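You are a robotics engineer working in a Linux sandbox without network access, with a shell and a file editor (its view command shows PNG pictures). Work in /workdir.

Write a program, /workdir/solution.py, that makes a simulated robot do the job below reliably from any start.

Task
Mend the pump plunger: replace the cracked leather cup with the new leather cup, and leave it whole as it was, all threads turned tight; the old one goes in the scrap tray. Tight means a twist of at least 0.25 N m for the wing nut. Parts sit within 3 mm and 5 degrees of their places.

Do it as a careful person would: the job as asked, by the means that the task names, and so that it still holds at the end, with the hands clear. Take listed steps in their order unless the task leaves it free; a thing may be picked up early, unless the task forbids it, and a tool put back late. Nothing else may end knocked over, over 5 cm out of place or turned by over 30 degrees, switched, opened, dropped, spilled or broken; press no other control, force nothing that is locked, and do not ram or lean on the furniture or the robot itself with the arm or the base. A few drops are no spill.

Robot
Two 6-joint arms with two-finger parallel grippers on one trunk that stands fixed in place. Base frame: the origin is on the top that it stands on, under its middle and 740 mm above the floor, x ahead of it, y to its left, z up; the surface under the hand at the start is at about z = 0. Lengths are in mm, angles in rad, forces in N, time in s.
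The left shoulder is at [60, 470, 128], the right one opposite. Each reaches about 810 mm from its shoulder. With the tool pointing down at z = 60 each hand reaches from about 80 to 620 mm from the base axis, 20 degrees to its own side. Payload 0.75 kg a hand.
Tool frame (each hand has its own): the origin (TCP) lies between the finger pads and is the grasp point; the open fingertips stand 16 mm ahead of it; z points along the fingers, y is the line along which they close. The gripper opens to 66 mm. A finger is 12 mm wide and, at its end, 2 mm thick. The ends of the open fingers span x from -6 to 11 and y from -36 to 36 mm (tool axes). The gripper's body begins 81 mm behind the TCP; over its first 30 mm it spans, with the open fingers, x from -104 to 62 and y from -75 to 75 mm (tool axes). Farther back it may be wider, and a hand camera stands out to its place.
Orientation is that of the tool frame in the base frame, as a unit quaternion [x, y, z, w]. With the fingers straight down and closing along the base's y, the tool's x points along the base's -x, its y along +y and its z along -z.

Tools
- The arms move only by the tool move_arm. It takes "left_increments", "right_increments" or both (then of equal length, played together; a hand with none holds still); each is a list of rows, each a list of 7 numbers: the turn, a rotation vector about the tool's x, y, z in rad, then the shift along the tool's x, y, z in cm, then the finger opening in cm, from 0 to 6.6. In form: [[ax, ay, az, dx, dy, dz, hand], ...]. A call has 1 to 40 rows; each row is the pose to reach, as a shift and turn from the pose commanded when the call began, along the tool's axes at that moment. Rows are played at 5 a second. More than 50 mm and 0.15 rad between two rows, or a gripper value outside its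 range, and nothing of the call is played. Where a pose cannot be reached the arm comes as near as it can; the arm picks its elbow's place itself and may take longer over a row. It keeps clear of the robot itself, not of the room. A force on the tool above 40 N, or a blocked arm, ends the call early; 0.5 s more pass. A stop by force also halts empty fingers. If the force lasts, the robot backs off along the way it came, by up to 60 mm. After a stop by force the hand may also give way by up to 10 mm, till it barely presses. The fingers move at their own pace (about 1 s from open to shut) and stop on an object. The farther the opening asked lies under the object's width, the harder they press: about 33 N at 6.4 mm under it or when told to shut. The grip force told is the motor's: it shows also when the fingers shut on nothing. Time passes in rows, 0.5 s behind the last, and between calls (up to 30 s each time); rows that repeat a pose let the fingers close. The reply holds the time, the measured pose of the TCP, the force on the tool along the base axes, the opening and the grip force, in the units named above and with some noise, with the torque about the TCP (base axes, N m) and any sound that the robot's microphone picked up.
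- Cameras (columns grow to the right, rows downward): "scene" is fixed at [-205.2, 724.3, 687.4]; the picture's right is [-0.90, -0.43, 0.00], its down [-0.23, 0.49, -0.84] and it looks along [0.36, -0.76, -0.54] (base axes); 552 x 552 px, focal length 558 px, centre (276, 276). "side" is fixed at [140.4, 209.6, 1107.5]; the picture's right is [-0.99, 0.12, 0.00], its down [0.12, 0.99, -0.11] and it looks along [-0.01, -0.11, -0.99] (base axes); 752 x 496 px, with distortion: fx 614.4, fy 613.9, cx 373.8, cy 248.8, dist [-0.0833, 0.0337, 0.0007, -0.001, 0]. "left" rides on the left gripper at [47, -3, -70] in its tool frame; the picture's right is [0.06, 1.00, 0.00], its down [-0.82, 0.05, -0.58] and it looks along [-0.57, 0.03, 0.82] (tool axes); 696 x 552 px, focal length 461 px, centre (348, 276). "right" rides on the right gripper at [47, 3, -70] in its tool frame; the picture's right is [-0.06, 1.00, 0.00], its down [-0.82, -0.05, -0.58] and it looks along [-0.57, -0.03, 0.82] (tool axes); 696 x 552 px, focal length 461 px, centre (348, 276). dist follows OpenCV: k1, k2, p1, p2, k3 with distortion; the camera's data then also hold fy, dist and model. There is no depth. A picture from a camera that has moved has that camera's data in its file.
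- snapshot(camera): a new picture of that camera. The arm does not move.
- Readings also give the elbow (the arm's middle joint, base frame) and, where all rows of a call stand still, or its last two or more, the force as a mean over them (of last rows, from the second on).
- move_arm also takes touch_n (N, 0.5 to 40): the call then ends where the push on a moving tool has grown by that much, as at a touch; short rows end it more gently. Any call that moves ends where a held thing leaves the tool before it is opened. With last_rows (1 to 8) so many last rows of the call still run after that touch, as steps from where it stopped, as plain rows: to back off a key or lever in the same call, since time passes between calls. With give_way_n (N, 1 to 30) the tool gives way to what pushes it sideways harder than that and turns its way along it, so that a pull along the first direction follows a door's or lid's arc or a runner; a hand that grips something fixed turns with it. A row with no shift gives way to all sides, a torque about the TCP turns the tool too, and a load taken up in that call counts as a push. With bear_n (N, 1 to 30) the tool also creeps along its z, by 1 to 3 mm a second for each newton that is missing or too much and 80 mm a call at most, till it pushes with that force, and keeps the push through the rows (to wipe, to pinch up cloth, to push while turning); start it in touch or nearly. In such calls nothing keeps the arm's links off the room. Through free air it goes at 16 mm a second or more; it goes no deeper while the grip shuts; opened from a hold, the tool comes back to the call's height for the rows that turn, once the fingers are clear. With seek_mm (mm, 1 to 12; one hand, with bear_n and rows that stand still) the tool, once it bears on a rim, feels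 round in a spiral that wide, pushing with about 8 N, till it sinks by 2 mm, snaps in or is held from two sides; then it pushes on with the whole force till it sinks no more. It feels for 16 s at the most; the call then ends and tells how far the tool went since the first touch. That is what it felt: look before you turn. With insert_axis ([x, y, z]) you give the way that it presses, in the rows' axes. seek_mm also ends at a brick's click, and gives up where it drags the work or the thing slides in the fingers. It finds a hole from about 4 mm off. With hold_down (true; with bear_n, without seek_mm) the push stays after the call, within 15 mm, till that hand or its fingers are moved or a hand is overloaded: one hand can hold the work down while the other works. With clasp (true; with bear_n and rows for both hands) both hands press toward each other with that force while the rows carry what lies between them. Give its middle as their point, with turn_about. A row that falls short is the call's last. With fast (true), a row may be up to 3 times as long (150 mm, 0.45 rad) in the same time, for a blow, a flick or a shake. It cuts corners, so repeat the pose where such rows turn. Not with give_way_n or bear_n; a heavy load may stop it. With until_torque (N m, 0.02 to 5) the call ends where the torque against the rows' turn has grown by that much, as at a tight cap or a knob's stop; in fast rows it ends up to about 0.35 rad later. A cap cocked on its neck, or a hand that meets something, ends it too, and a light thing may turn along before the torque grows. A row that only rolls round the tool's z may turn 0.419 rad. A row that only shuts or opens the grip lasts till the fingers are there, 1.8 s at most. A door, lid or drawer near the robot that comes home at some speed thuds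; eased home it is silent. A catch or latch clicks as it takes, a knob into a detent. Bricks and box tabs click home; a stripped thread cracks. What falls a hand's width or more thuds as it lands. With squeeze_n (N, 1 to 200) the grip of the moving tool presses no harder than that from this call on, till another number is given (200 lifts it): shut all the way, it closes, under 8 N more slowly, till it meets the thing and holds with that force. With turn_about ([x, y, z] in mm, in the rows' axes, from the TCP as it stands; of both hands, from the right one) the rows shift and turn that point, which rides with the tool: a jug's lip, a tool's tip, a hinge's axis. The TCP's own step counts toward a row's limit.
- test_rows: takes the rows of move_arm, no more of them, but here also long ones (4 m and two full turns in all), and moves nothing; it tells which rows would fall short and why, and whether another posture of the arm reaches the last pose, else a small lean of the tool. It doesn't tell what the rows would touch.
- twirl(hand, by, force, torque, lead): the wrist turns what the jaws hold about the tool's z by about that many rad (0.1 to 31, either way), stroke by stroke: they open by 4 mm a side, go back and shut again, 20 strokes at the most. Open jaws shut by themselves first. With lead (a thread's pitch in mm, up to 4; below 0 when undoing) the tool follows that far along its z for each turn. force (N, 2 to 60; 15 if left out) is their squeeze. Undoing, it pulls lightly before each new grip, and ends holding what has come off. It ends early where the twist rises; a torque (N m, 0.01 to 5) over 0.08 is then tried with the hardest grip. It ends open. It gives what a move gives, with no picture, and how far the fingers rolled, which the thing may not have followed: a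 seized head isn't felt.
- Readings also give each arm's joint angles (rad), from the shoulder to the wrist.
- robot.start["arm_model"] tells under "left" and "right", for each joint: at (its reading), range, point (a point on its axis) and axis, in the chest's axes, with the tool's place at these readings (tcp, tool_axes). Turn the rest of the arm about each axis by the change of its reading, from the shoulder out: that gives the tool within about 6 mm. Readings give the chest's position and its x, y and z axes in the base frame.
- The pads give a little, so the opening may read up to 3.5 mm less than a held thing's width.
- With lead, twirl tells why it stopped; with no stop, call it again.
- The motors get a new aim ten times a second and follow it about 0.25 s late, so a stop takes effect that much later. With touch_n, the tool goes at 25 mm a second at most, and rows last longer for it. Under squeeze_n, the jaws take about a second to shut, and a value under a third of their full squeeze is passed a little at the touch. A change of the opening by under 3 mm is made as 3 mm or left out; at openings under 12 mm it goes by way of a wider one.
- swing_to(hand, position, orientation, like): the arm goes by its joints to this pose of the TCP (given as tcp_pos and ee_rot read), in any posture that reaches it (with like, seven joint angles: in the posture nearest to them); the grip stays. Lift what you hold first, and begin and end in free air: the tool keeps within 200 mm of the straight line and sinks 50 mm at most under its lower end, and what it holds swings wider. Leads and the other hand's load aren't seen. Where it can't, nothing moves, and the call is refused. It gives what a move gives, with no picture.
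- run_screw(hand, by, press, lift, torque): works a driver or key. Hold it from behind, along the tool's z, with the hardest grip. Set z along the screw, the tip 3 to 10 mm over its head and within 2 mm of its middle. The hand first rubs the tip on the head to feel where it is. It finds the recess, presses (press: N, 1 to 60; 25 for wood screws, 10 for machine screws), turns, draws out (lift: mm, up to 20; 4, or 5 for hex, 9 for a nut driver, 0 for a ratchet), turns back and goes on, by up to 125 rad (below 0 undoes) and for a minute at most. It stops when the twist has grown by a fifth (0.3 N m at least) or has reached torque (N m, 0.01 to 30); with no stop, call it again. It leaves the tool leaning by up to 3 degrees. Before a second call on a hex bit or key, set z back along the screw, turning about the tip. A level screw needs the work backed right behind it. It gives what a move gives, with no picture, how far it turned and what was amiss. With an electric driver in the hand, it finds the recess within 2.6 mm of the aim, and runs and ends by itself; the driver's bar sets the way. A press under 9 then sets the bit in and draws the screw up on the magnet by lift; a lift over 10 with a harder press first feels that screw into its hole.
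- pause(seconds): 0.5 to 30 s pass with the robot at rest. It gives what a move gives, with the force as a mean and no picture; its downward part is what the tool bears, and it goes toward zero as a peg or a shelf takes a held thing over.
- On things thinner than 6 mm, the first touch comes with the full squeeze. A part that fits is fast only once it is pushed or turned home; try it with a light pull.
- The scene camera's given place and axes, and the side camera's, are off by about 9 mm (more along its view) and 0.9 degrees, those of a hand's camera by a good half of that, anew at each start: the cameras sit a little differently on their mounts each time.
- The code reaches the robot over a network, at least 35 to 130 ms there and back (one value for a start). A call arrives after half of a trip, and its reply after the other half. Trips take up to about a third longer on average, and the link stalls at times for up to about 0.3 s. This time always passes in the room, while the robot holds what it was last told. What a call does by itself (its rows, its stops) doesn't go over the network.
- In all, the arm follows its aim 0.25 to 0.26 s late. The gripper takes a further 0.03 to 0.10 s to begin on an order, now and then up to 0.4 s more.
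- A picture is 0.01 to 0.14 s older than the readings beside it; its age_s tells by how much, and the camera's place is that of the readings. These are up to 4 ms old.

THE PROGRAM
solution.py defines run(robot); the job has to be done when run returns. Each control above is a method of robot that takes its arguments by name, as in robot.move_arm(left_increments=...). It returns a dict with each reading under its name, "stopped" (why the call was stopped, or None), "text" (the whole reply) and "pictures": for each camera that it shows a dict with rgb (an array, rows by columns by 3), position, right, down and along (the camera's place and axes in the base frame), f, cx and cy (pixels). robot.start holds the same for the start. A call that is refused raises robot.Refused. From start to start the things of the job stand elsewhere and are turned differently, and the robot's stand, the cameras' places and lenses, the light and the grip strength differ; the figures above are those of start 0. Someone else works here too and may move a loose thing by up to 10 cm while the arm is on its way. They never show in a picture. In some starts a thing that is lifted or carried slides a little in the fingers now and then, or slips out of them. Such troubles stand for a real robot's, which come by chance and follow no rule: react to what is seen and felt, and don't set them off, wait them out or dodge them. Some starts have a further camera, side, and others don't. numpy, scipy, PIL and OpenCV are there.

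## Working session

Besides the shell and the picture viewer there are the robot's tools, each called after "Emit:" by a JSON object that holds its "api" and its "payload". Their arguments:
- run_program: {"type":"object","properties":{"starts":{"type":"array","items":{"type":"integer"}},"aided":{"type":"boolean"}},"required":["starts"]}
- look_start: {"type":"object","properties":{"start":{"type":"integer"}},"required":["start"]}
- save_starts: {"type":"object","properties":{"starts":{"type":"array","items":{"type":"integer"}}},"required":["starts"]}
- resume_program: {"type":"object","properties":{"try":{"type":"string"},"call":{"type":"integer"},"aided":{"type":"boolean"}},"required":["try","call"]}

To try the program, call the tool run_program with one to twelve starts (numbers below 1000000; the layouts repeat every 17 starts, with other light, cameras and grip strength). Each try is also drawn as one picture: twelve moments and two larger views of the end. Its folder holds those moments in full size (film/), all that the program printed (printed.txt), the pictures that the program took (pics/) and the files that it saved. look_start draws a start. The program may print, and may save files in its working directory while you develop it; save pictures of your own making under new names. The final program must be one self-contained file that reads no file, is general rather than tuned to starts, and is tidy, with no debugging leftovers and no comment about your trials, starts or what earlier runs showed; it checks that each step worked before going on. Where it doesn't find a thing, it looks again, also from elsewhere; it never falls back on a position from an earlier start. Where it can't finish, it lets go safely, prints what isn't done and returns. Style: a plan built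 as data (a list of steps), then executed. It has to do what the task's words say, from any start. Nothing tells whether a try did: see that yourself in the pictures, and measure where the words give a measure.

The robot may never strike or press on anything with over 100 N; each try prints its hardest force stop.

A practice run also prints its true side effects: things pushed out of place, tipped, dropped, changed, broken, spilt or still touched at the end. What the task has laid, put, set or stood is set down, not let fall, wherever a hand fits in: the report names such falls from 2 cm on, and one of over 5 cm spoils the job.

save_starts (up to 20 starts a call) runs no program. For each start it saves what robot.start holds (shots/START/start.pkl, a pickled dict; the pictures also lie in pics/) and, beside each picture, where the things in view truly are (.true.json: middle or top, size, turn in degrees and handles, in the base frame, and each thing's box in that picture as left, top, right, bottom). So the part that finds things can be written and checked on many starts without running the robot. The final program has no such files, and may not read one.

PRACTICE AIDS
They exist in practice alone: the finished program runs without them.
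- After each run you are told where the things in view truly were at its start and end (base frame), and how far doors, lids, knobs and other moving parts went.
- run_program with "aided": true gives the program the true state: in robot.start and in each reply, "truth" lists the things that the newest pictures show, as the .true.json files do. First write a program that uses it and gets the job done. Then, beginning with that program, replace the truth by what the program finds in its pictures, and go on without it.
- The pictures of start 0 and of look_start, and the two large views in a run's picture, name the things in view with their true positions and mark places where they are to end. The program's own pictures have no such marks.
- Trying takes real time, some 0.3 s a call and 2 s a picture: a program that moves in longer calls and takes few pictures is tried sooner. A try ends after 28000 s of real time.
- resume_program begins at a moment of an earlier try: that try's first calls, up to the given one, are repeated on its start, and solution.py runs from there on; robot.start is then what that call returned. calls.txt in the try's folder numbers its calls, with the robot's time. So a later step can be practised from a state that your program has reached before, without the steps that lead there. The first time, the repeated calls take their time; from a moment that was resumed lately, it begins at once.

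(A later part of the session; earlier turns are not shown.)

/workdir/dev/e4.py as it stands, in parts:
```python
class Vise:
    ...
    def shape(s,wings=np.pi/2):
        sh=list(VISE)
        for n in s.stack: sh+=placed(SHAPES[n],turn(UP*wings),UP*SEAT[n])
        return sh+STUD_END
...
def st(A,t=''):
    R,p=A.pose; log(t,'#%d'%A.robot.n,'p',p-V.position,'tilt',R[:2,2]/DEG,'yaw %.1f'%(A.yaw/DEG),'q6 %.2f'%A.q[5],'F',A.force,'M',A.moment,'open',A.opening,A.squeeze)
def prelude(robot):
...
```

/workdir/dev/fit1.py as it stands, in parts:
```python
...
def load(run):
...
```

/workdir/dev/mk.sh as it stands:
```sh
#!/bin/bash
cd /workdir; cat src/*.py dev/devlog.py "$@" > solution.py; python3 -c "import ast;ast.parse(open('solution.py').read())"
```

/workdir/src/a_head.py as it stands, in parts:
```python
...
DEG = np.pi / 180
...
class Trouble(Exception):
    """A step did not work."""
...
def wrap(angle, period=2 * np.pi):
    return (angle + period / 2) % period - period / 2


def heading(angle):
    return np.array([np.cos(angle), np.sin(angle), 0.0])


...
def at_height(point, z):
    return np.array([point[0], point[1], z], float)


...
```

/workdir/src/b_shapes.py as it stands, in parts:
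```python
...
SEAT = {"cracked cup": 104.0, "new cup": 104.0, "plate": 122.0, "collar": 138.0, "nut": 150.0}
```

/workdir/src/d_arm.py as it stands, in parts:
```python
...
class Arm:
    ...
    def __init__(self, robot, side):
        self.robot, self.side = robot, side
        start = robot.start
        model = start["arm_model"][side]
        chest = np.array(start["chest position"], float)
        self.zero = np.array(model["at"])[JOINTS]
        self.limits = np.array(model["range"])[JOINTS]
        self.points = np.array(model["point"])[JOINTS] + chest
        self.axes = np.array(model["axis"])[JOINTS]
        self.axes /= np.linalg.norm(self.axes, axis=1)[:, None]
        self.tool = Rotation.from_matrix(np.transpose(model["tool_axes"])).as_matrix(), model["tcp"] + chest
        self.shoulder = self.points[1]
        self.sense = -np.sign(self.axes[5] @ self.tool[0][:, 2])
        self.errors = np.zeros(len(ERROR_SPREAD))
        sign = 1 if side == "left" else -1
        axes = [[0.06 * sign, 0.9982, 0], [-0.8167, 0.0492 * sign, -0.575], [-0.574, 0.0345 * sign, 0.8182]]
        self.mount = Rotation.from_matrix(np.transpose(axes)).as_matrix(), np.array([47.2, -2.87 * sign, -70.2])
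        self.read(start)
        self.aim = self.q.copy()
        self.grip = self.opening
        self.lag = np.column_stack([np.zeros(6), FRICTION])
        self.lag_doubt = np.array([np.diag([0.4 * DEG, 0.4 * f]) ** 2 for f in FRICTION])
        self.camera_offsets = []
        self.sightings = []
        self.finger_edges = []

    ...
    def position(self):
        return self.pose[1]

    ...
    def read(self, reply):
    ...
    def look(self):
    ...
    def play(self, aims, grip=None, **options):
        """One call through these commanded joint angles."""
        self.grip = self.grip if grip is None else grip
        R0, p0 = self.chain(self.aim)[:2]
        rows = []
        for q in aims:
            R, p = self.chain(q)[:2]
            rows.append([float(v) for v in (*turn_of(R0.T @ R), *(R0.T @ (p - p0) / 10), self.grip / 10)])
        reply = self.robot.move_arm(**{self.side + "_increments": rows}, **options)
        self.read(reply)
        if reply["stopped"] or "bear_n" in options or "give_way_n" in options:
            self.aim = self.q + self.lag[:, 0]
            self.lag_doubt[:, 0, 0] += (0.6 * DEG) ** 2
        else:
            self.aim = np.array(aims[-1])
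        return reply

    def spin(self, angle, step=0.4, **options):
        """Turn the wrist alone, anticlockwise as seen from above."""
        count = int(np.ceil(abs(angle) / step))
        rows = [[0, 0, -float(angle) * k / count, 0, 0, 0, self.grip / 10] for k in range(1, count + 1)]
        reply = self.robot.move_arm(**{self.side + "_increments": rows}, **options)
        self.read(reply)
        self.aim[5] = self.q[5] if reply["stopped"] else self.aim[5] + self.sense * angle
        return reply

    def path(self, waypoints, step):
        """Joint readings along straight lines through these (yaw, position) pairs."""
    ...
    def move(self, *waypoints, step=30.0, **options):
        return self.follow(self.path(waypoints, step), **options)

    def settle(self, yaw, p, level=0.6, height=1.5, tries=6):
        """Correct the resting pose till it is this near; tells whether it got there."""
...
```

View /workdir/v/m.png

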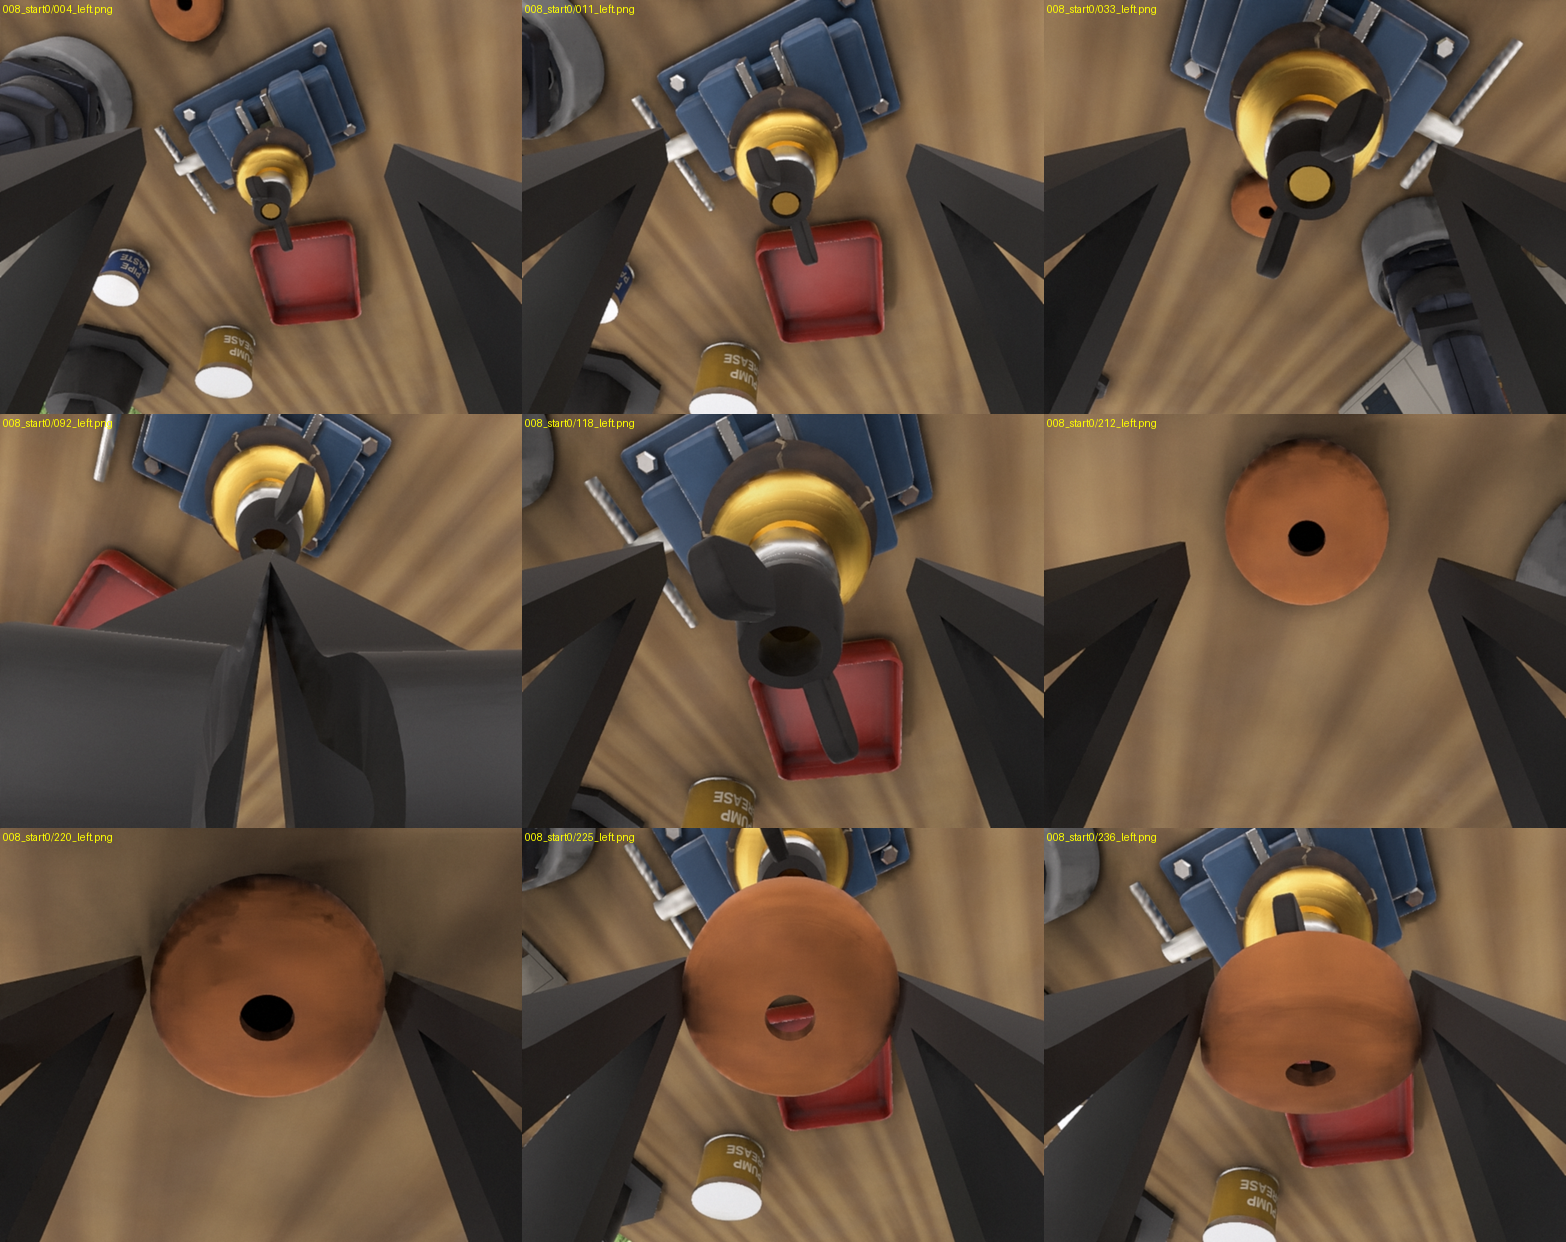

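```bash
cd /workdir && cat > dev/devlog.py <<'EOF'

# ================= development only
import pickle as _pk, time as _tm, os as _os
np.set_printoptions(precision=2, suppress=True, linewidth=220)
_OUT=open('out.txt','w'); _REC=[]
REPLAY=None
def log(*a): print(*a,file=_OUT,flush=True)
def _fat(r):
    r=dict(r)
    if r.get('pictures'): r['pictures']={k:{**p,'rgb':cv2.imdecode(p['rgb'],1)} for k,p in r['pictures'].items()}
    return r
class Spy:
    def __init__(s,robot):
        s.r=robot; s.start=robot.start; s.Refused=robot.Refused; s.n=0; s.truth={}; s.old=[]
        if REPLAY:
            s.old=_pk.load(open(REPLAY[0],'rb'))[:REPLAY[1]+1]; s.start=_fat(s.old[0][2])
        s.keep(s.start); _REC.append(('start',{},s.slim(s.start)))
    def keep(s,r):
        for t in r.get('truth') or []: s.truth[t['name']]=t
    def slim(s,r):
        r=dict(r)
        if r.get('pictures'): r['pictures']={k:{**p,'rgb':cv2.imencode('.png',p['rgb'])[1]} for k,p in r['pictures'].items()}
        return r
    def __getattr__(s,name):
        def f(**kw):
            s.n+=1
            if s.n<len(s.old):
                assert s.old[s.n][0]==name,('replay differs',s.n,name,s.old[s.n][0])
                r=_fat(s.old[s.n][2])
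            else:
                try: r=getattr(s.r,name)(**kw)
                except s.Refused as e: log('#%d REFUSED'%s.n,name,e); raise
            s.keep(r); _REC.append((name,kw,s.slim(r)))
            extra=[l for l in r['text'].split('\n') if not l.startswith(('left_','right_','chest','clock','left joints','right joints','taken','stops so far'))]
            if extra or r.get('stopped'): log('#%d'%s.n,name,'t=%s'%r.get('clock'),'|'.join(extra)[:300])
            return r
        return f
    def save(s): _pk.dump(_REC,open('rec.pkl','wb'))
EOF
python3 - <<'EOF'
import re
s=open('/workdir/src/d_arm.py').read()
s=s.replace("""            self.aim = self.q + self.lag[:, 0]
            self.lag_doubt""","""            self.aim = self.q.copy()
            self.lag_doubt""")
s=s.replace("""        self.aim[5] = self.q[5] if reply["stopped"] else self.aim[5] + self.sense * angle
""","""        self.aim[5] += self.sense * angle
        if reply["stopped"]:
            self.aim = self.q.copy()
""")
open('/workdir/src/d_arm.py','w').write(s)
EOF
cat > dev/e7.py <<'EOF'
TN={'nut':'wing nut','collar':'spacer collar','plate':'follower plate','cracked cup':'cracked leather cup','new cup':'new leather cup'}
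def run2(robot):
    log('can read runs:',_os.path.exists('/workdir/runs/008_start0/rec.pkl'),_os.getcwd())
    A,V,y0=prelude(robot)
    c0=at_height(robot.truth['wing nut']['centre'],0)
    def tr(n):
        t=robot.truth[TN[n]]; log('   truth #%d'%robot.n,n,np.array(t['centre'])-c0,t['yaw'],t['tilt'],t['foot_top_z'])
    w=robot.truth['wing nut']['yaw']*DEG+22.5*DEG; yaw=y0+wrap(w-y0,np.pi)
    if wrap(yaw-y0)>-.3: yaw-=np.pi
    def tcp(z,p=None): return at_height(V.position if p is None else p,z+16)
    A.move((yaw,tcp(185)),grip=66); A.settle(yaw,tcp(185))
    z=152.5
    A.move((yaw,tcp(z)),step=10); A.settle(yaw,tcp(z)); st(A,'down')
    for k in range(17):
        A.play([A.aim],grip=0)
        A.spin(np.pi)
        z+=.875
        if k>=11:
            h=A.position[2]; o=A.opening; st(A,'turned')
            A.move((yaw+np.pi,tcp(z+8)),free=False,step=3); st(A,'pulled')
            if A.position[2]-h>5 and o-A.opening<.5: break
            A.move((yaw+np.pi,tcp(z)),free=False)
        A.play([A.aim],grip=66); A.spin(-np.pi); A.settle(yaw,tcp(z),level=1,tries=2)
        if k in(0,5,10,11): A.look(); tr('nut')
    else: raise Trouble('not off')
    log('off after',k+1); V.stack.remove('nut')
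    u=heading(y0); v=heading(y0-np.pi/2)
    spots={'nut':V.position+u*150+v*60,'collar':V.position+u*220+v*0,'plate':V.position+u*220+v*80,'cracked cup':V.position+u*140+v*150}
    def down(n,yaw):
        p=spots[n]
        A.move((A.yaw,at_height(A.position,215))); A.look(); tr(n); st(A,'up')
        if A.opening<10: raise Trouble('lost '+n)
        A.move((yaw,at_height(p,215)),(yaw,tcp(40,p))); A.look()
        A.move((yaw,tcp(10,p)),step=10); st(A,'near table')
        A.move((yaw,tcp(-1,p)),step=2,free=False); st(A,'on table'); A.look(); tr(n)
        A.play([A.aim],grip=66); st(A,'opened')
        A.move((yaw,tcp(40,p)),step=15); A.look(); tr(n)
        A.move((yaw,tcp(100,p+heading(yaw)*40))); A.look()
        A.move((yaw,tcp(200,p))); A.look()
    down('nut',y0)
    for n,sq in(('collar',20),('plate',20),('cracked cup',12)):
        A.move((y0,tcp(200)+u*20)); A.look()
        A.move((y0,tcp(180))); A.settle(y0,tcp(180)); A.move((y0,tcp(SEAT[n]+2.5)),step=10); A.settle(y0,tcp(SEAT[n]+2.5)); st(A,'at '+n); A.look()
        A.play([A.aim],grip=0,squeeze_n=sq); st(A,'shut'); A.look()
        A.move((y0,tcp(175)),step=6,free=False); st(A,'lifted'); V.stack.remove(n)
        down(n,y0)
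    for dy,back,z in((0,20,216),(0,60,216),(1,60,190)):
        A.move((y0+dy,at_height(V.position+heading(y0+dy)*back,z))); A.look()
    robot.snapshot(camera='scene'); robot.snapshot(camera='side')
    log('PART ONE DONE',robot.n)
    part2(robot,A,V,y0,spots,c0,tr,tcp)
def part2(robot,A,V,y0,spots,c0,tr,tcp):
    pass
EOF
dev/mk.sh dev/e4.py dev/e7.py
```

```text
(no output)
```

Emit:
{"api": "run_program", "payload": {"starts": [0], "aided": true}}

```text
start 0: the program crashed; ended at 0 s after 0 calls; force stops 0; side effects: none; picture: runs/009_start0/film.png
truly, at the start (base frame, mm): new leather cup middle [84.0, 110.0, 9.0], turned 133.0 degrees; follower plate middle [184.0, 42.0, 130.0], turned 135.0 degrees; spacer collar middle [184.0, 42.0, 144.0], turned 135.0 degrees; wing nut middle [184.0, 42.0, 163.0], turned 135.0 degrees; cracked leather cup middle [184.0, 42.0, 113.0], turned 135.0 degrees; scrap top [294.0, -137.0, 4.0], turned 121.0 degrees; scrap tray middle [294.0, -137.0, 14.0], turned 121.0 degrees; pump grease tin middle [240.0, -325.0, 35.0], turned 155.0 degrees; pipe paste tin middle [71.0, -212.0, 25.0], turned 155.0 degrees
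truly, at the end (base frame, mm): new leather cup middle [84.0, 110.0, 9.0], turned 133.0 degrees; follower plate middle [184.0, 42.0, 130.0], turned 135.0 degrees; spacer collar middle [184.0, 42.0, 144.0], turned 135.0 degrees; wing nut middle [184.0, 42.0, 163.0], turned 135.0 degrees; cracked leather cup middle [184.0, 42.0, 113.0], turned 135.0 degrees; scrap top [294.0, -137.0, 4.0], turned 121.0 degrees; scrap tray middle [294.0, -137.0, 14.0], turned 121.0 degrees; pump grease tin middle [240.0, -325.0, 35.0], turned 155.0 degrees; pipe paste tin middle [71.0, -212.0, 25.0], turned 155.0 degrees
Traceback (most recent call last):
KeyError: 'run'
```

```bash
cd /workdir && cat >> dev/e4.py <<'EOF'
def run(robot):
    robot=Spy(robot)
    try: run2(robot)
    finally: robot.save()
EOF
dev/mk.sh dev/e4.py dev/e7.py; grep -c "^def run(" solution.py
```

```text
1
```

Emit:
{"api": "run_program", "payload": {"starts": [0], "aided": true}}

```text
start 0: the program crashed; ended at 153 s after 105 calls; force stops 0; side effects: none; picture: runs/010_start0/film.png
truly, at the start (base frame, mm): new leather cup middle [84.0, 110.0, 9.0], turned 133.0 degrees; follower plate middle [184.0, 42.0, 130.0], turned 135.0 degrees; spacer collar middle [184.0, 42.0, 144.0], turned 135.0 degrees; wing nut middle [184.0, 42.0, 163.0], turned 135.0 degrees; cracked leather cup middle [184.0, 42.0, 113.0], turned 135.0 degrees; scrap top [294.0, -137.0, 4.0], turned 121.0 degrees; scrap tray middle [294.0, -137.0, 14.0], turned 121.0 degrees; pump grease tin middle [240.0, -325.0, 35.0], turned 155.0 degrees; pipe paste tin middle [71.0, -212.0, 25.0], turned 155.0 degrees
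truly, at the end (base frame, mm): new leather cup middle [84.0, 110.0, 9.0], turned 133.0 degrees; follower plate middle [184.0, 42.0, 130.0], turned 135.0 degrees; spacer collar middle [184.0, 42.0, 144.0], turned 135.0 degrees; wing nut middle [470.0, -159.0, 10.0], turned -151.0 degrees; cracked leather cup middle [184.0, 42.0, 113.0], turned 135.0 degrees; scrap top [294.0, -137.0, 4.0], turned 121.0 degrees; scrap tray middle [294.0, -137.0, 14.0], turned 121.0 degrees; pump grease tin middle [240.0, -325.0, 35.0], turned 155.0 degrees; pipe paste tin middle [71.0, -212.0, 25.0], turned 155.0 degrees; leaflet middle [-187.0, -62.0, 133.0], turned 138.0 degrees
Traceback (most recent call last):
  File "solution.py", line 637, in run
    try: run2(robot)
         ~~~~^^^^^^^
  File "solution.py", line 678, in run2
    down('nut',y0)
    ~~~~^^^^^^^^^^
  File "solution.py", line 670, in down
    if A.opening<10: raise Trouble('lost '+n)
                     ^^^^^^^^^^^^^^^^^^^^^^^^
<run_path>.Trouble: lost nut
```

```bash
cd /workdir; sed -n '1p;14,70p' runs/010_start0/out.txt | cut -c1-220; tail -12 runs/010_start0/calls.txt | cut -c1-200
```

```text
can read runs: True /workdir/runs/010_start0
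down #17 p [  0.25  -0.12 168.1 ] tilt [0.1  0.05] yaw -22.5 q6 -2.20 F [ 0.6 -7.4  1.6] M [ 0.15 -0.06  0.02] open 66.0 0.1
   truth #23 nut [  0.   0. 164.] -46.0 0 [151.0, 177.0]
   truth #50 nut [  0.   0. 168.] 131.0 0 [155.0, 181.0]
   truth #76 nut [  0.   0. 172.] -49.0 0 [160.0, 185.0]
turned #78 p [ -2.01   1.22 178.09] tilt [-0.23  0.73] yaw 156.8 q6 0.93 F [-3.5 10.   2.4] M [ 0.17  0.1  -0.02] open 21.4 33.3
pulled #79 p [ -1.9    1.02 178.25] tilt [-0.54  1.42] yaw 157.2 q6 0.93 F [ -3.2   9.9 -12.2] M [-0.28  0.   -0.05] open 21.4 32.7
   truth #85 nut [  0.   0. 173.] 132.0 0 [160.0, 186.0]
turned #87 p [ -1.98   0.84 181.82] tilt [-0.26  0.32] yaw 156.9 q6 0.93 F [-2.4  5.3 -0.3] M [0.23 0.04 0.01] open 20.8 32.9
pulled #88 p [ -0.16  -0.17 185.88] tilt [-0.27  0.49] yaw 157.4 q6 0.94 F [-2.   6.7 -3.6] M [-0.17  0.05 -0.04] open 20.8 33.0
#90 move_arm t=132.3 heard: thud
turned #94 p [  0.92  -0.1  177.99] tilt [0.2  0.21] yaw 153.9 q6 0.87 F [1.1 1.5 0.8] M [ 0.09  0.03 -0.48] open 11.3 33.4
pulled #95 p [  0.8   -0.05 177.98] tilt [-0.16  0.71] yaw 155.6 q6 0.90 F [  0.6   2.3 -26.8] M [-0.37 -0.13 -0.33] open 11.0 33.5
turned #102 p [ -1.46   0.73 179.96] tilt [0.18 0.22] yaw 156.8 q6 0.93 F [-1.1  3.7 -1.9] M [-0.12 -0.04 -0.02] open 0.0 23.2
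pulled #103 p [  0.91   0.68 188.39] tilt [-0.1   0.37] yaw 157.4 q6 0.93 F [-2.2  5.9 -2.7] M [-0.14 -0.08  0.01] open 0.0 23.1
off after 15
   truth #105 nut [ 286. -201.   10.] -151.0 100 [-10.0, 30.0]
up #105 p [  0.27   2.21 211.23] tilt [-0.08  0.4 ] yaw 157.3 q6 0.93 F [-0.5 -0.7 -3.4] M [-0.15 -0.04  0.04] open 0.0 22.8
94 138.9 s move_arm
95 140.5 s move_arm
96 141.5 s move_arm
97 143.0 s move_arm
98 145.3 s move_arm
99 146.1 s move_arm
100 146.9 s move_arm
101 148.4 s move_arm
102 150.6 s move_arm
103 152.2 s move_arm
104 153.1 s move_arm
105 153.2 s snapshot
```

View /workdir/runs/010_start0/film.png

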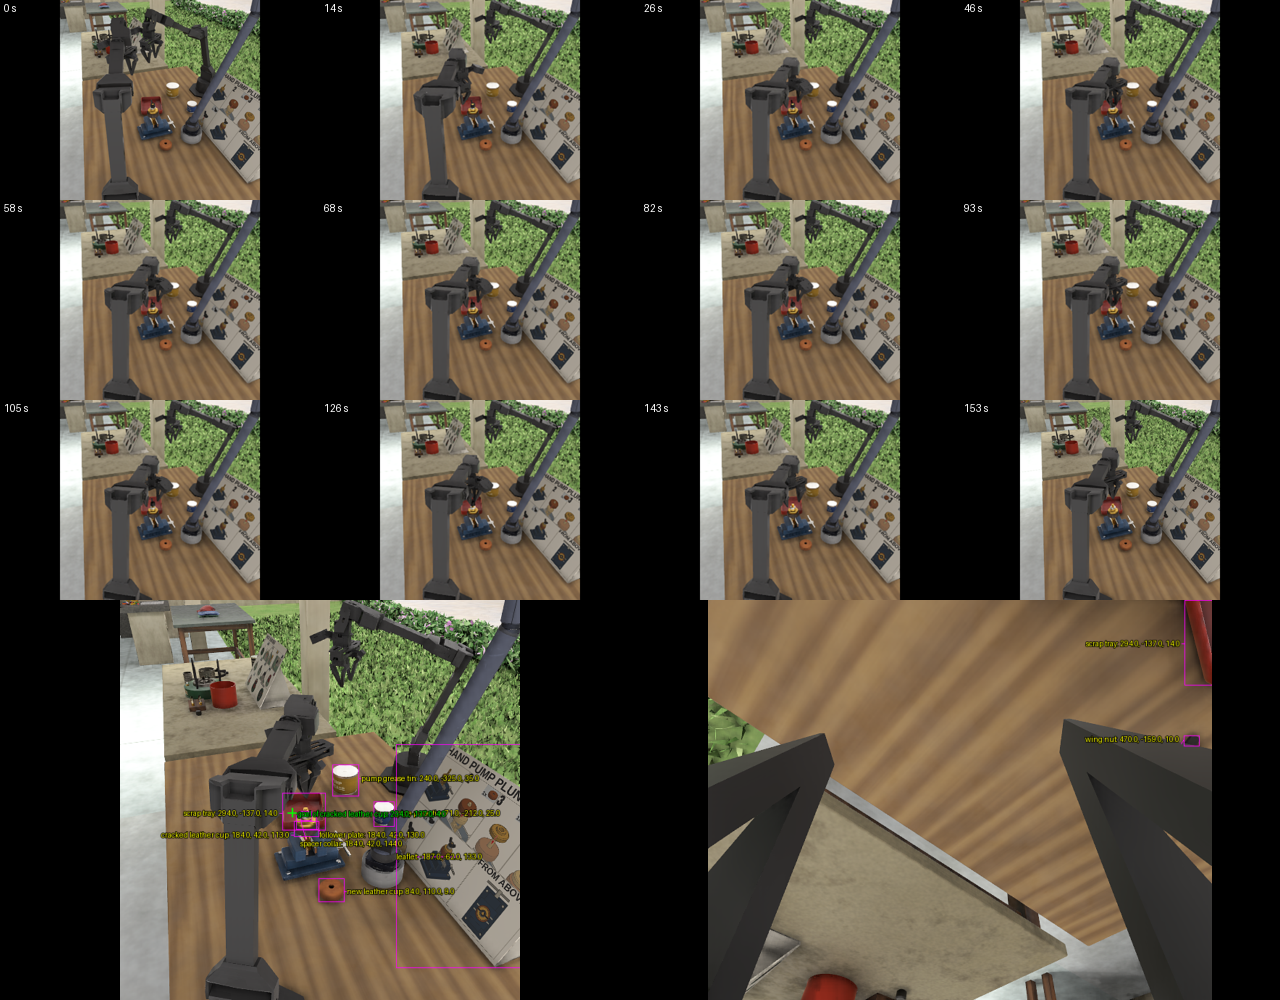

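```bash
cd /workdir && sed -i 's/if A.position\[2\]-h>5 and o-A.opening<.5: break/if z+24-A.position[2]<5: break/' dev/e7.py && echo "REPLAY=('/workdir/runs/010_start0/rec.pkl',88)" > dev/rp.py && dev/mk.sh dev/rp.py dev/e4.py dev/e7.py
```

```text
(no output)
```

Emit:
{"api": "resume_program", "payload": {"try": "010_start0", "call": 88, "aided": true}}

```text
start 0: the program ran to its end; ended at 236 s after 102 calls; force stops 0; side effects: none; picture: runs/011_start0/film.png
truly, at the start (base frame, mm): new leather cup middle [84.0, 110.0, 9.0], turned 133.0 degrees; follower plate middle [184.0, 42.0, 130.0], turned 135.0 degrees; spacer collar middle [184.0, 42.0, 144.0], turned 135.0 degrees; wing nut middle [184.0, 42.0, 163.0], turned 135.0 degrees; cracked leather cup middle [184.0, 42.0, 113.0], turned 135.0 degrees; scrap top [294.0, -137.0, 4.0], turned 121.0 degrees; scrap tray middle [294.0, -137.0, 14.0], turned 121.0 degrees; pump grease tin middle [240.0, -325.0, 35.0], turned 155.0 degrees; pipe paste tin middle [71.0, -212.0, 25.0], turned 155.0 degrees
truly, at the end (base frame, mm): new leather cup middle [84.0, 110.0, 9.0], turned 133.0 degrees; follower plate middle [196.0, 274.0, 8.0], turned 132.0 degrees; spacer collar middle [120.0, 251.0, 6.0], turned 128.0 degrees; wing nut middle [198.0, 199.0, 13.0], turned -98.0 degrees; cracked leather cup middle [286.0, 219.0, 9.0], turned 135.0 degrees; scrap top [294.0, -137.0, 4.0], turned 121.0 degrees; scrap tray middle [294.0, -137.0, 14.0], turned 121.0 degrees; pump grease tin middle [240.0, -325.0, 35.0], turned 155.0 degrees; pipe paste tin middle [71.0, -212.0, 25.0], turned 155.0 degrees; leaflet middle [-187.0, -62.0, 133.0], turned 138.0 degrees
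```

```bash
cd /workdir; sed -n '20,90p' runs/011_start0/out.txt | cut -c1-200; ls runs/011_start0/pics/*.png | xargs -n1 basename | tr '\n' ' '; head -3 runs/011_start0/calls.txt; tail -2 runs/011_start0/calls.txt
```

```text
   truth #85 nut [  0.   0. 173.] 132.0 0 [160.0, 186.0]
turned #87 p [ -1.98   0.84 181.82] tilt [-0.26  0.32] yaw 156.9 q6 0.93 F [-2.4  5.3 -0.3] M [0.23 0.04 0.01] open 20.8 32.9
pulled #88 p [ -0.16  -0.17 185.88] tilt [-0.27  0.49] yaw 157.4 q6 0.94 F [-2.   6.7 -3.6] M [-0.17  0.05 -0.04] open 20.8 33.0
off after 13
   truth #90 nut [  3.  -1. 204.] -47.0 0 [190.0, 217.0]
up #90 p [  0.77   0.2  210.9 ] tilt [-0.09  0.57] yaw 157.7 q6 0.94 F [ 0.8 -0.3 -4.4] M [-0.15 -0.07  0.01] open 20.8 33.5
near table #93 p [ 15.8  160.2   26.05] tilt [-0.32  0.11] yaw 106.3 q6 -0.15 F [ 0.1 -2.   3.1] M [0.14 0.08 0.01] open 20.8 32.8
on table #94 p [ 16.03 159.61  20.47] tilt [-0.09 -0.35] yaw 106.0 q6 -0.16 F [-0.5  2.7 19.2] M [ 0.27  0.2  -0.02] open 20.9 33.1
   truth #95 nut [ 14. 157.  13.] -98.0 0 [0.0, 26.0]
opened #96 p [ 15.98 159.8   20.53] tilt [-0.07 -0.38] yaw 106.0 q6 -0.16 F [ 0.5 -2.3  0.8] M [0.19 0.07 0.03] open 65.6 0.0
   truth #98 nut [ 14. 157.  13.] -98.0 0 [0.0, 26.0]
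at collar #110 p [  0.21   0.16 157.25] tilt [0.06 0.21] yaw 106.0 q6 0.04 F [-1.4  7.8 -2. ] M [-0.14  0.03  0.  ] open 65.6 0.0
shut #112 p [  0.17  -0.62 157.05] tilt [0.19 0.15] yaw 106.0 q6 0.04 F [-0.9  3.1 -0.5] M [-0.14  0.03  0.03] open 24.0 18.8
lifted #114 p [  0.34  -0.02 189.27] tilt [-0.01  0.39] yaw 106.2 q6 0.04 F [ 0.5 -0.9 -4.2] M [-0.14 -0.07 -0.03] open 23.3 19.2
   truth #116 collar [  0.   2. 204.] 128.0 0 [198.0, 210.0]
up #116 p [ -0.12   1.42 216.88] tilt [ 0.17 -0.01] yaw 106.2 q6 0.04 F [ 1.5 -3.9 -0.9] M [0.1  0.02 0.  ] open 23.3 19.3
near table #119 p [-60.25 210.89  27.19] tilt [ 0.15 -0.22] yaw 106.5 q6 0.06 F [-0.3 -0.7  2.3] M [ 0.11 -0.01  0.02] open 23.3 19.6
on table #120 p [-60.24 210.29  19.3 ] tilt [ 0.28 -0.21] yaw 106.2 q6 0.06 F [-0.6  4.4 18.5] M [0.25 0.11 0.02] open 23.3 19.9
   truth #121 collar [-64. 209.   6.] 128.0 0 [0.0, 12.0]
opened #122 p [-60.42 210.17  19.21] tilt [ 0.31 -0.17] yaw 106.4 q6 0.07 F [0.3 2.  1. ] M [-0.06  0.03  0.02] open 65.9 0.0
   truth #124 collar [-64. 209.   6.] 128.0 0 [0.0, 12.0]
at plate #132 p [  0.37   0.22 140.27] tilt [0.05 0.31] yaw 106.4 q6 0.05 F [-0.1 -1.1  2.5] M [ 0.16  0.06 -0.04] open 65.9 0.1
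shut #134 p [  0.29   0.11 139.26] tilt [0.04 0.33] yaw 106.4 q6 0.05 F [0.1 0.1 5.2] M [-0.05  0.07  0.03] open 45.0 18.8
lifted #136 p [  0.19  -0.2  185.75] tilt [-0.09  0.72] yaw 106.1 q6 0.04 F [ 0.8 -0.9 -5.3] M [-0.17 -0.08 -0.01] open 45.0 18.8
   truth #138 plate [  0.   0. 207.] 134.0 1 [198.0, 215.0]
up #138 p [ -0.22  -0.71 215.77] tilt [ 0.01 -0.22] yaw 105.9 q6 0.04 F [ 0.7 -0.4 -5. ] M [-0.13 -0.1   0.  ] open 45.0 19.3
near table #141 p [ 16.03 232.22  26.28] tilt [-0.04 -0.13] yaw 106.6 q6 -0.28 F [ 0.7 -0.8  1.9] M [0.11 0.13 0.03] open 45.0 18.5
on table #142 p [ 15.8  231.82  17.19] tilt [ 0.18 -0.39] yaw 106.3 q6 -0.28 F [-1.2  0.5 12.3] M [0.21 0.1  0.06] open 44.6 17.5
   truth #143 plate [ 12. 232.   8.] 132.0 0 [0.0, 16.0]
opened #144 p [ 15.46 232.22  17.18] tilt [ 0.06 -0.25] yaw 106.3 q6 -0.28 F [-0.4  0.  -1.3] M [-0.11 -0.08  0.  ] open 65.6 0.0
   truth #146 plate [ 12. 232.   8.] 132.0 0 [0.0, 16.0]
at cracked cup #164 p [  0.04  -0.08 122.43] tilt [-0.04  0.04] yaw 106.3 q6 0.04 F [-0.2  3.4 -2.2] M [ 0.16 -0.01  0.  ] open 65.6 0.0
shut #166 p [  0.9   -1.48 124.08] tilt [ 0.19 -0.25] yaw 106.4 q6 0.05 F [-0.1 -0.6  1. ] M [ 0.21 -0.02 -0.04] open 57.4 9.8
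lifted #168 p [ -0.3   -0.17 186.68] tilt [-0.17  0.62] yaw 106.2 q6 0.04 F [ 0.2  0.2 -3.6] M [-0.14 -0.05 -0.03] open 57.4 9.3
   truth #170 cracked cup [ -1.   2. 205.] 135.0 0 [196.0, 214.0]
up #170 p [ -0.64  -0.22 216.16] tilt [0.07 0.03] yaw 106.2 q6 0.04 F [ 0.2  0.1 -3.9] M [-0.17  0.01 -0.04] open 57.4 9.9
near table #173 p [105.41 175.74  26.39] tilt [-0.08  0.06] yaw 106.4 q6 -0.40 F [-0.7 -0.6  2. ] M [0.12 0.12 0.03] open 57.4 9.2
on table #174 p [105.64 175.19  19.32] tilt [ 0.32 -0.36] yaw 106.5 q6 -0.40 F [-0.9  0.8 12.2] M [0.12 0.17 0.06] open 57.4 9.6
   truth #175 cracked cup [102. 177.   9.] 135.0 0 [0.0, 18.0]
opened #176 p [106.   175.69  19.26] tilt [ 0.37 -0.34] yaw 106.5 q6 -0.40 F [ 1.3 -1.8 -0.3] M [0.09 0.11 0.07] open 66.0 0.0
   truth #178 cracked cup [102. 177.   9.] 135.0 0 [0.0, 18.0]
PART ONE DONE 190
111_left.png 114_left.png 117_left.png 121_left.png 123_left.png 125_left.png 127_left.png 135_left.png 137_left.png 141_left.png 143_left.png 146_left.png 150_left.png 152_left.png 154_left.png 156_left.png 160_left.png 162_left.png 165_left.png 167_left.png 171_left.png 174_left.png 176_left.png 178_left.png 181_left.png 195_left.png 197_left.png 200_left.png 202_left.png 206_left.png 209_left.png 211_left.png 213_left.png 215_left.png 217_left.png 220_left.png 221_scene.png 222_side.png 1 3.0 s move_arm
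2 6.0 s move_arm
3 6.1 s snapshot
189 236.4 s snapshot
190 236.4 s snapshot
```

```bash
cd /workdir && cat > dev/pm.py <<'EOF'
"""pm.py run cols scale [crop=l,t,r,b] calls... -> v/m.png (pictures of a run by call number)"""
import sys, pickle, cv2, numpy as np
run,cols,scale=sys.argv[1],int(sys.argv[2]),float(sys.argv[3]); a=sys.argv[4:]; crop=None
if a and a[0].startswith('crop='): crop=tuple(map(int,a[0][5:].split(',')));a=a[1:]
rec=pickle.load(open('/workdir/runs/%s/rec.pkl'%run,'rb'))
snaps=[i for i,r in enumerate(rec) if r[0]=='snapshot']
if not a: print(snaps); sys.exit()
want=[]
for s in a:
    if '-' in s: lo,hi=map(int,s.split('-')); want+=[i for i in snaps if lo<=i<=hi]
    else: want.append(int(s))
ims=[]
for i in want:
    for k,p in rec[i][2]['pictures'].items():
        im=cv2.imdecode(p['rgb'],1)[...,::-1]
        if crop: im=im[crop[1]:crop[3],crop[0]:crop[2]]
        im=cv2.resize(np.ascontiguousarray(im),None,fx=scale,fy=scale,interpolation=cv2.INTER_AREA if scale<1 else cv2.INTER_CUBIC)
        cv2.putText(im,'%d %s'%(i,k),(3,14),0,.5,(0,255,255),1); ims.append(im)
h=max(i.shape[0] for i in ims);w=max(i.shape[1] for i in ims)
W=np.zeros((h*-(-len(ims)//cols),w*cols,3),np.uint8)
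for j,im in enumerate(ims): W[h*(j//cols):h*(j//cols)+im.shape[0],w*(j%cols):w*(j%cols)+im.shape[1]]=im
cv2.imwrite('/workdir/v/m.png',W)
EOF
python3 dev/pm.py 011_start0 5 0.5 90-146
```

```text
(no output)
```

View /workdir/v/m.png

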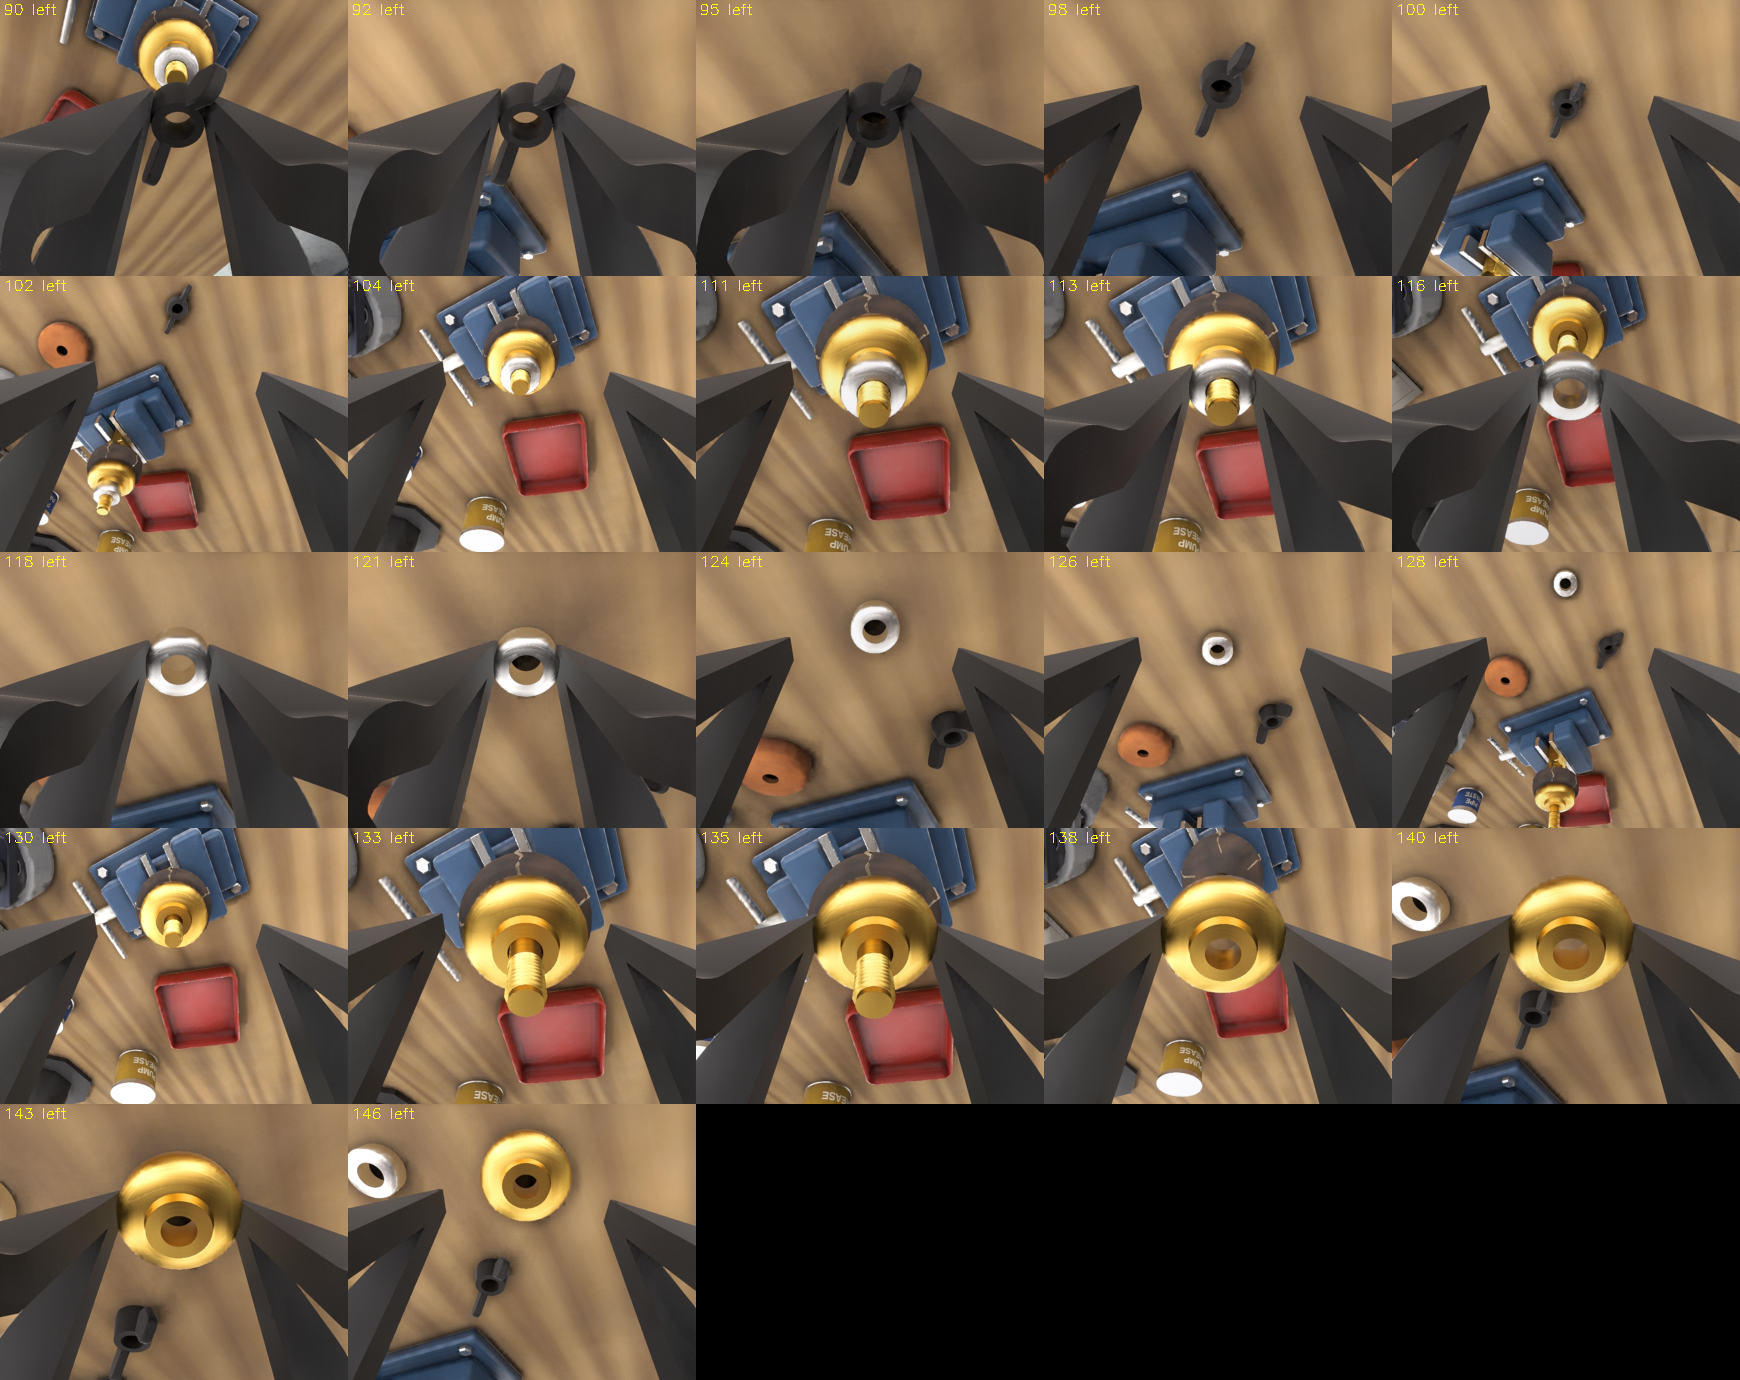

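```bash
cd /workdir && python3 dev/pm.py 011_start0 5 0.5 148-190
```

```text
(no output)
```

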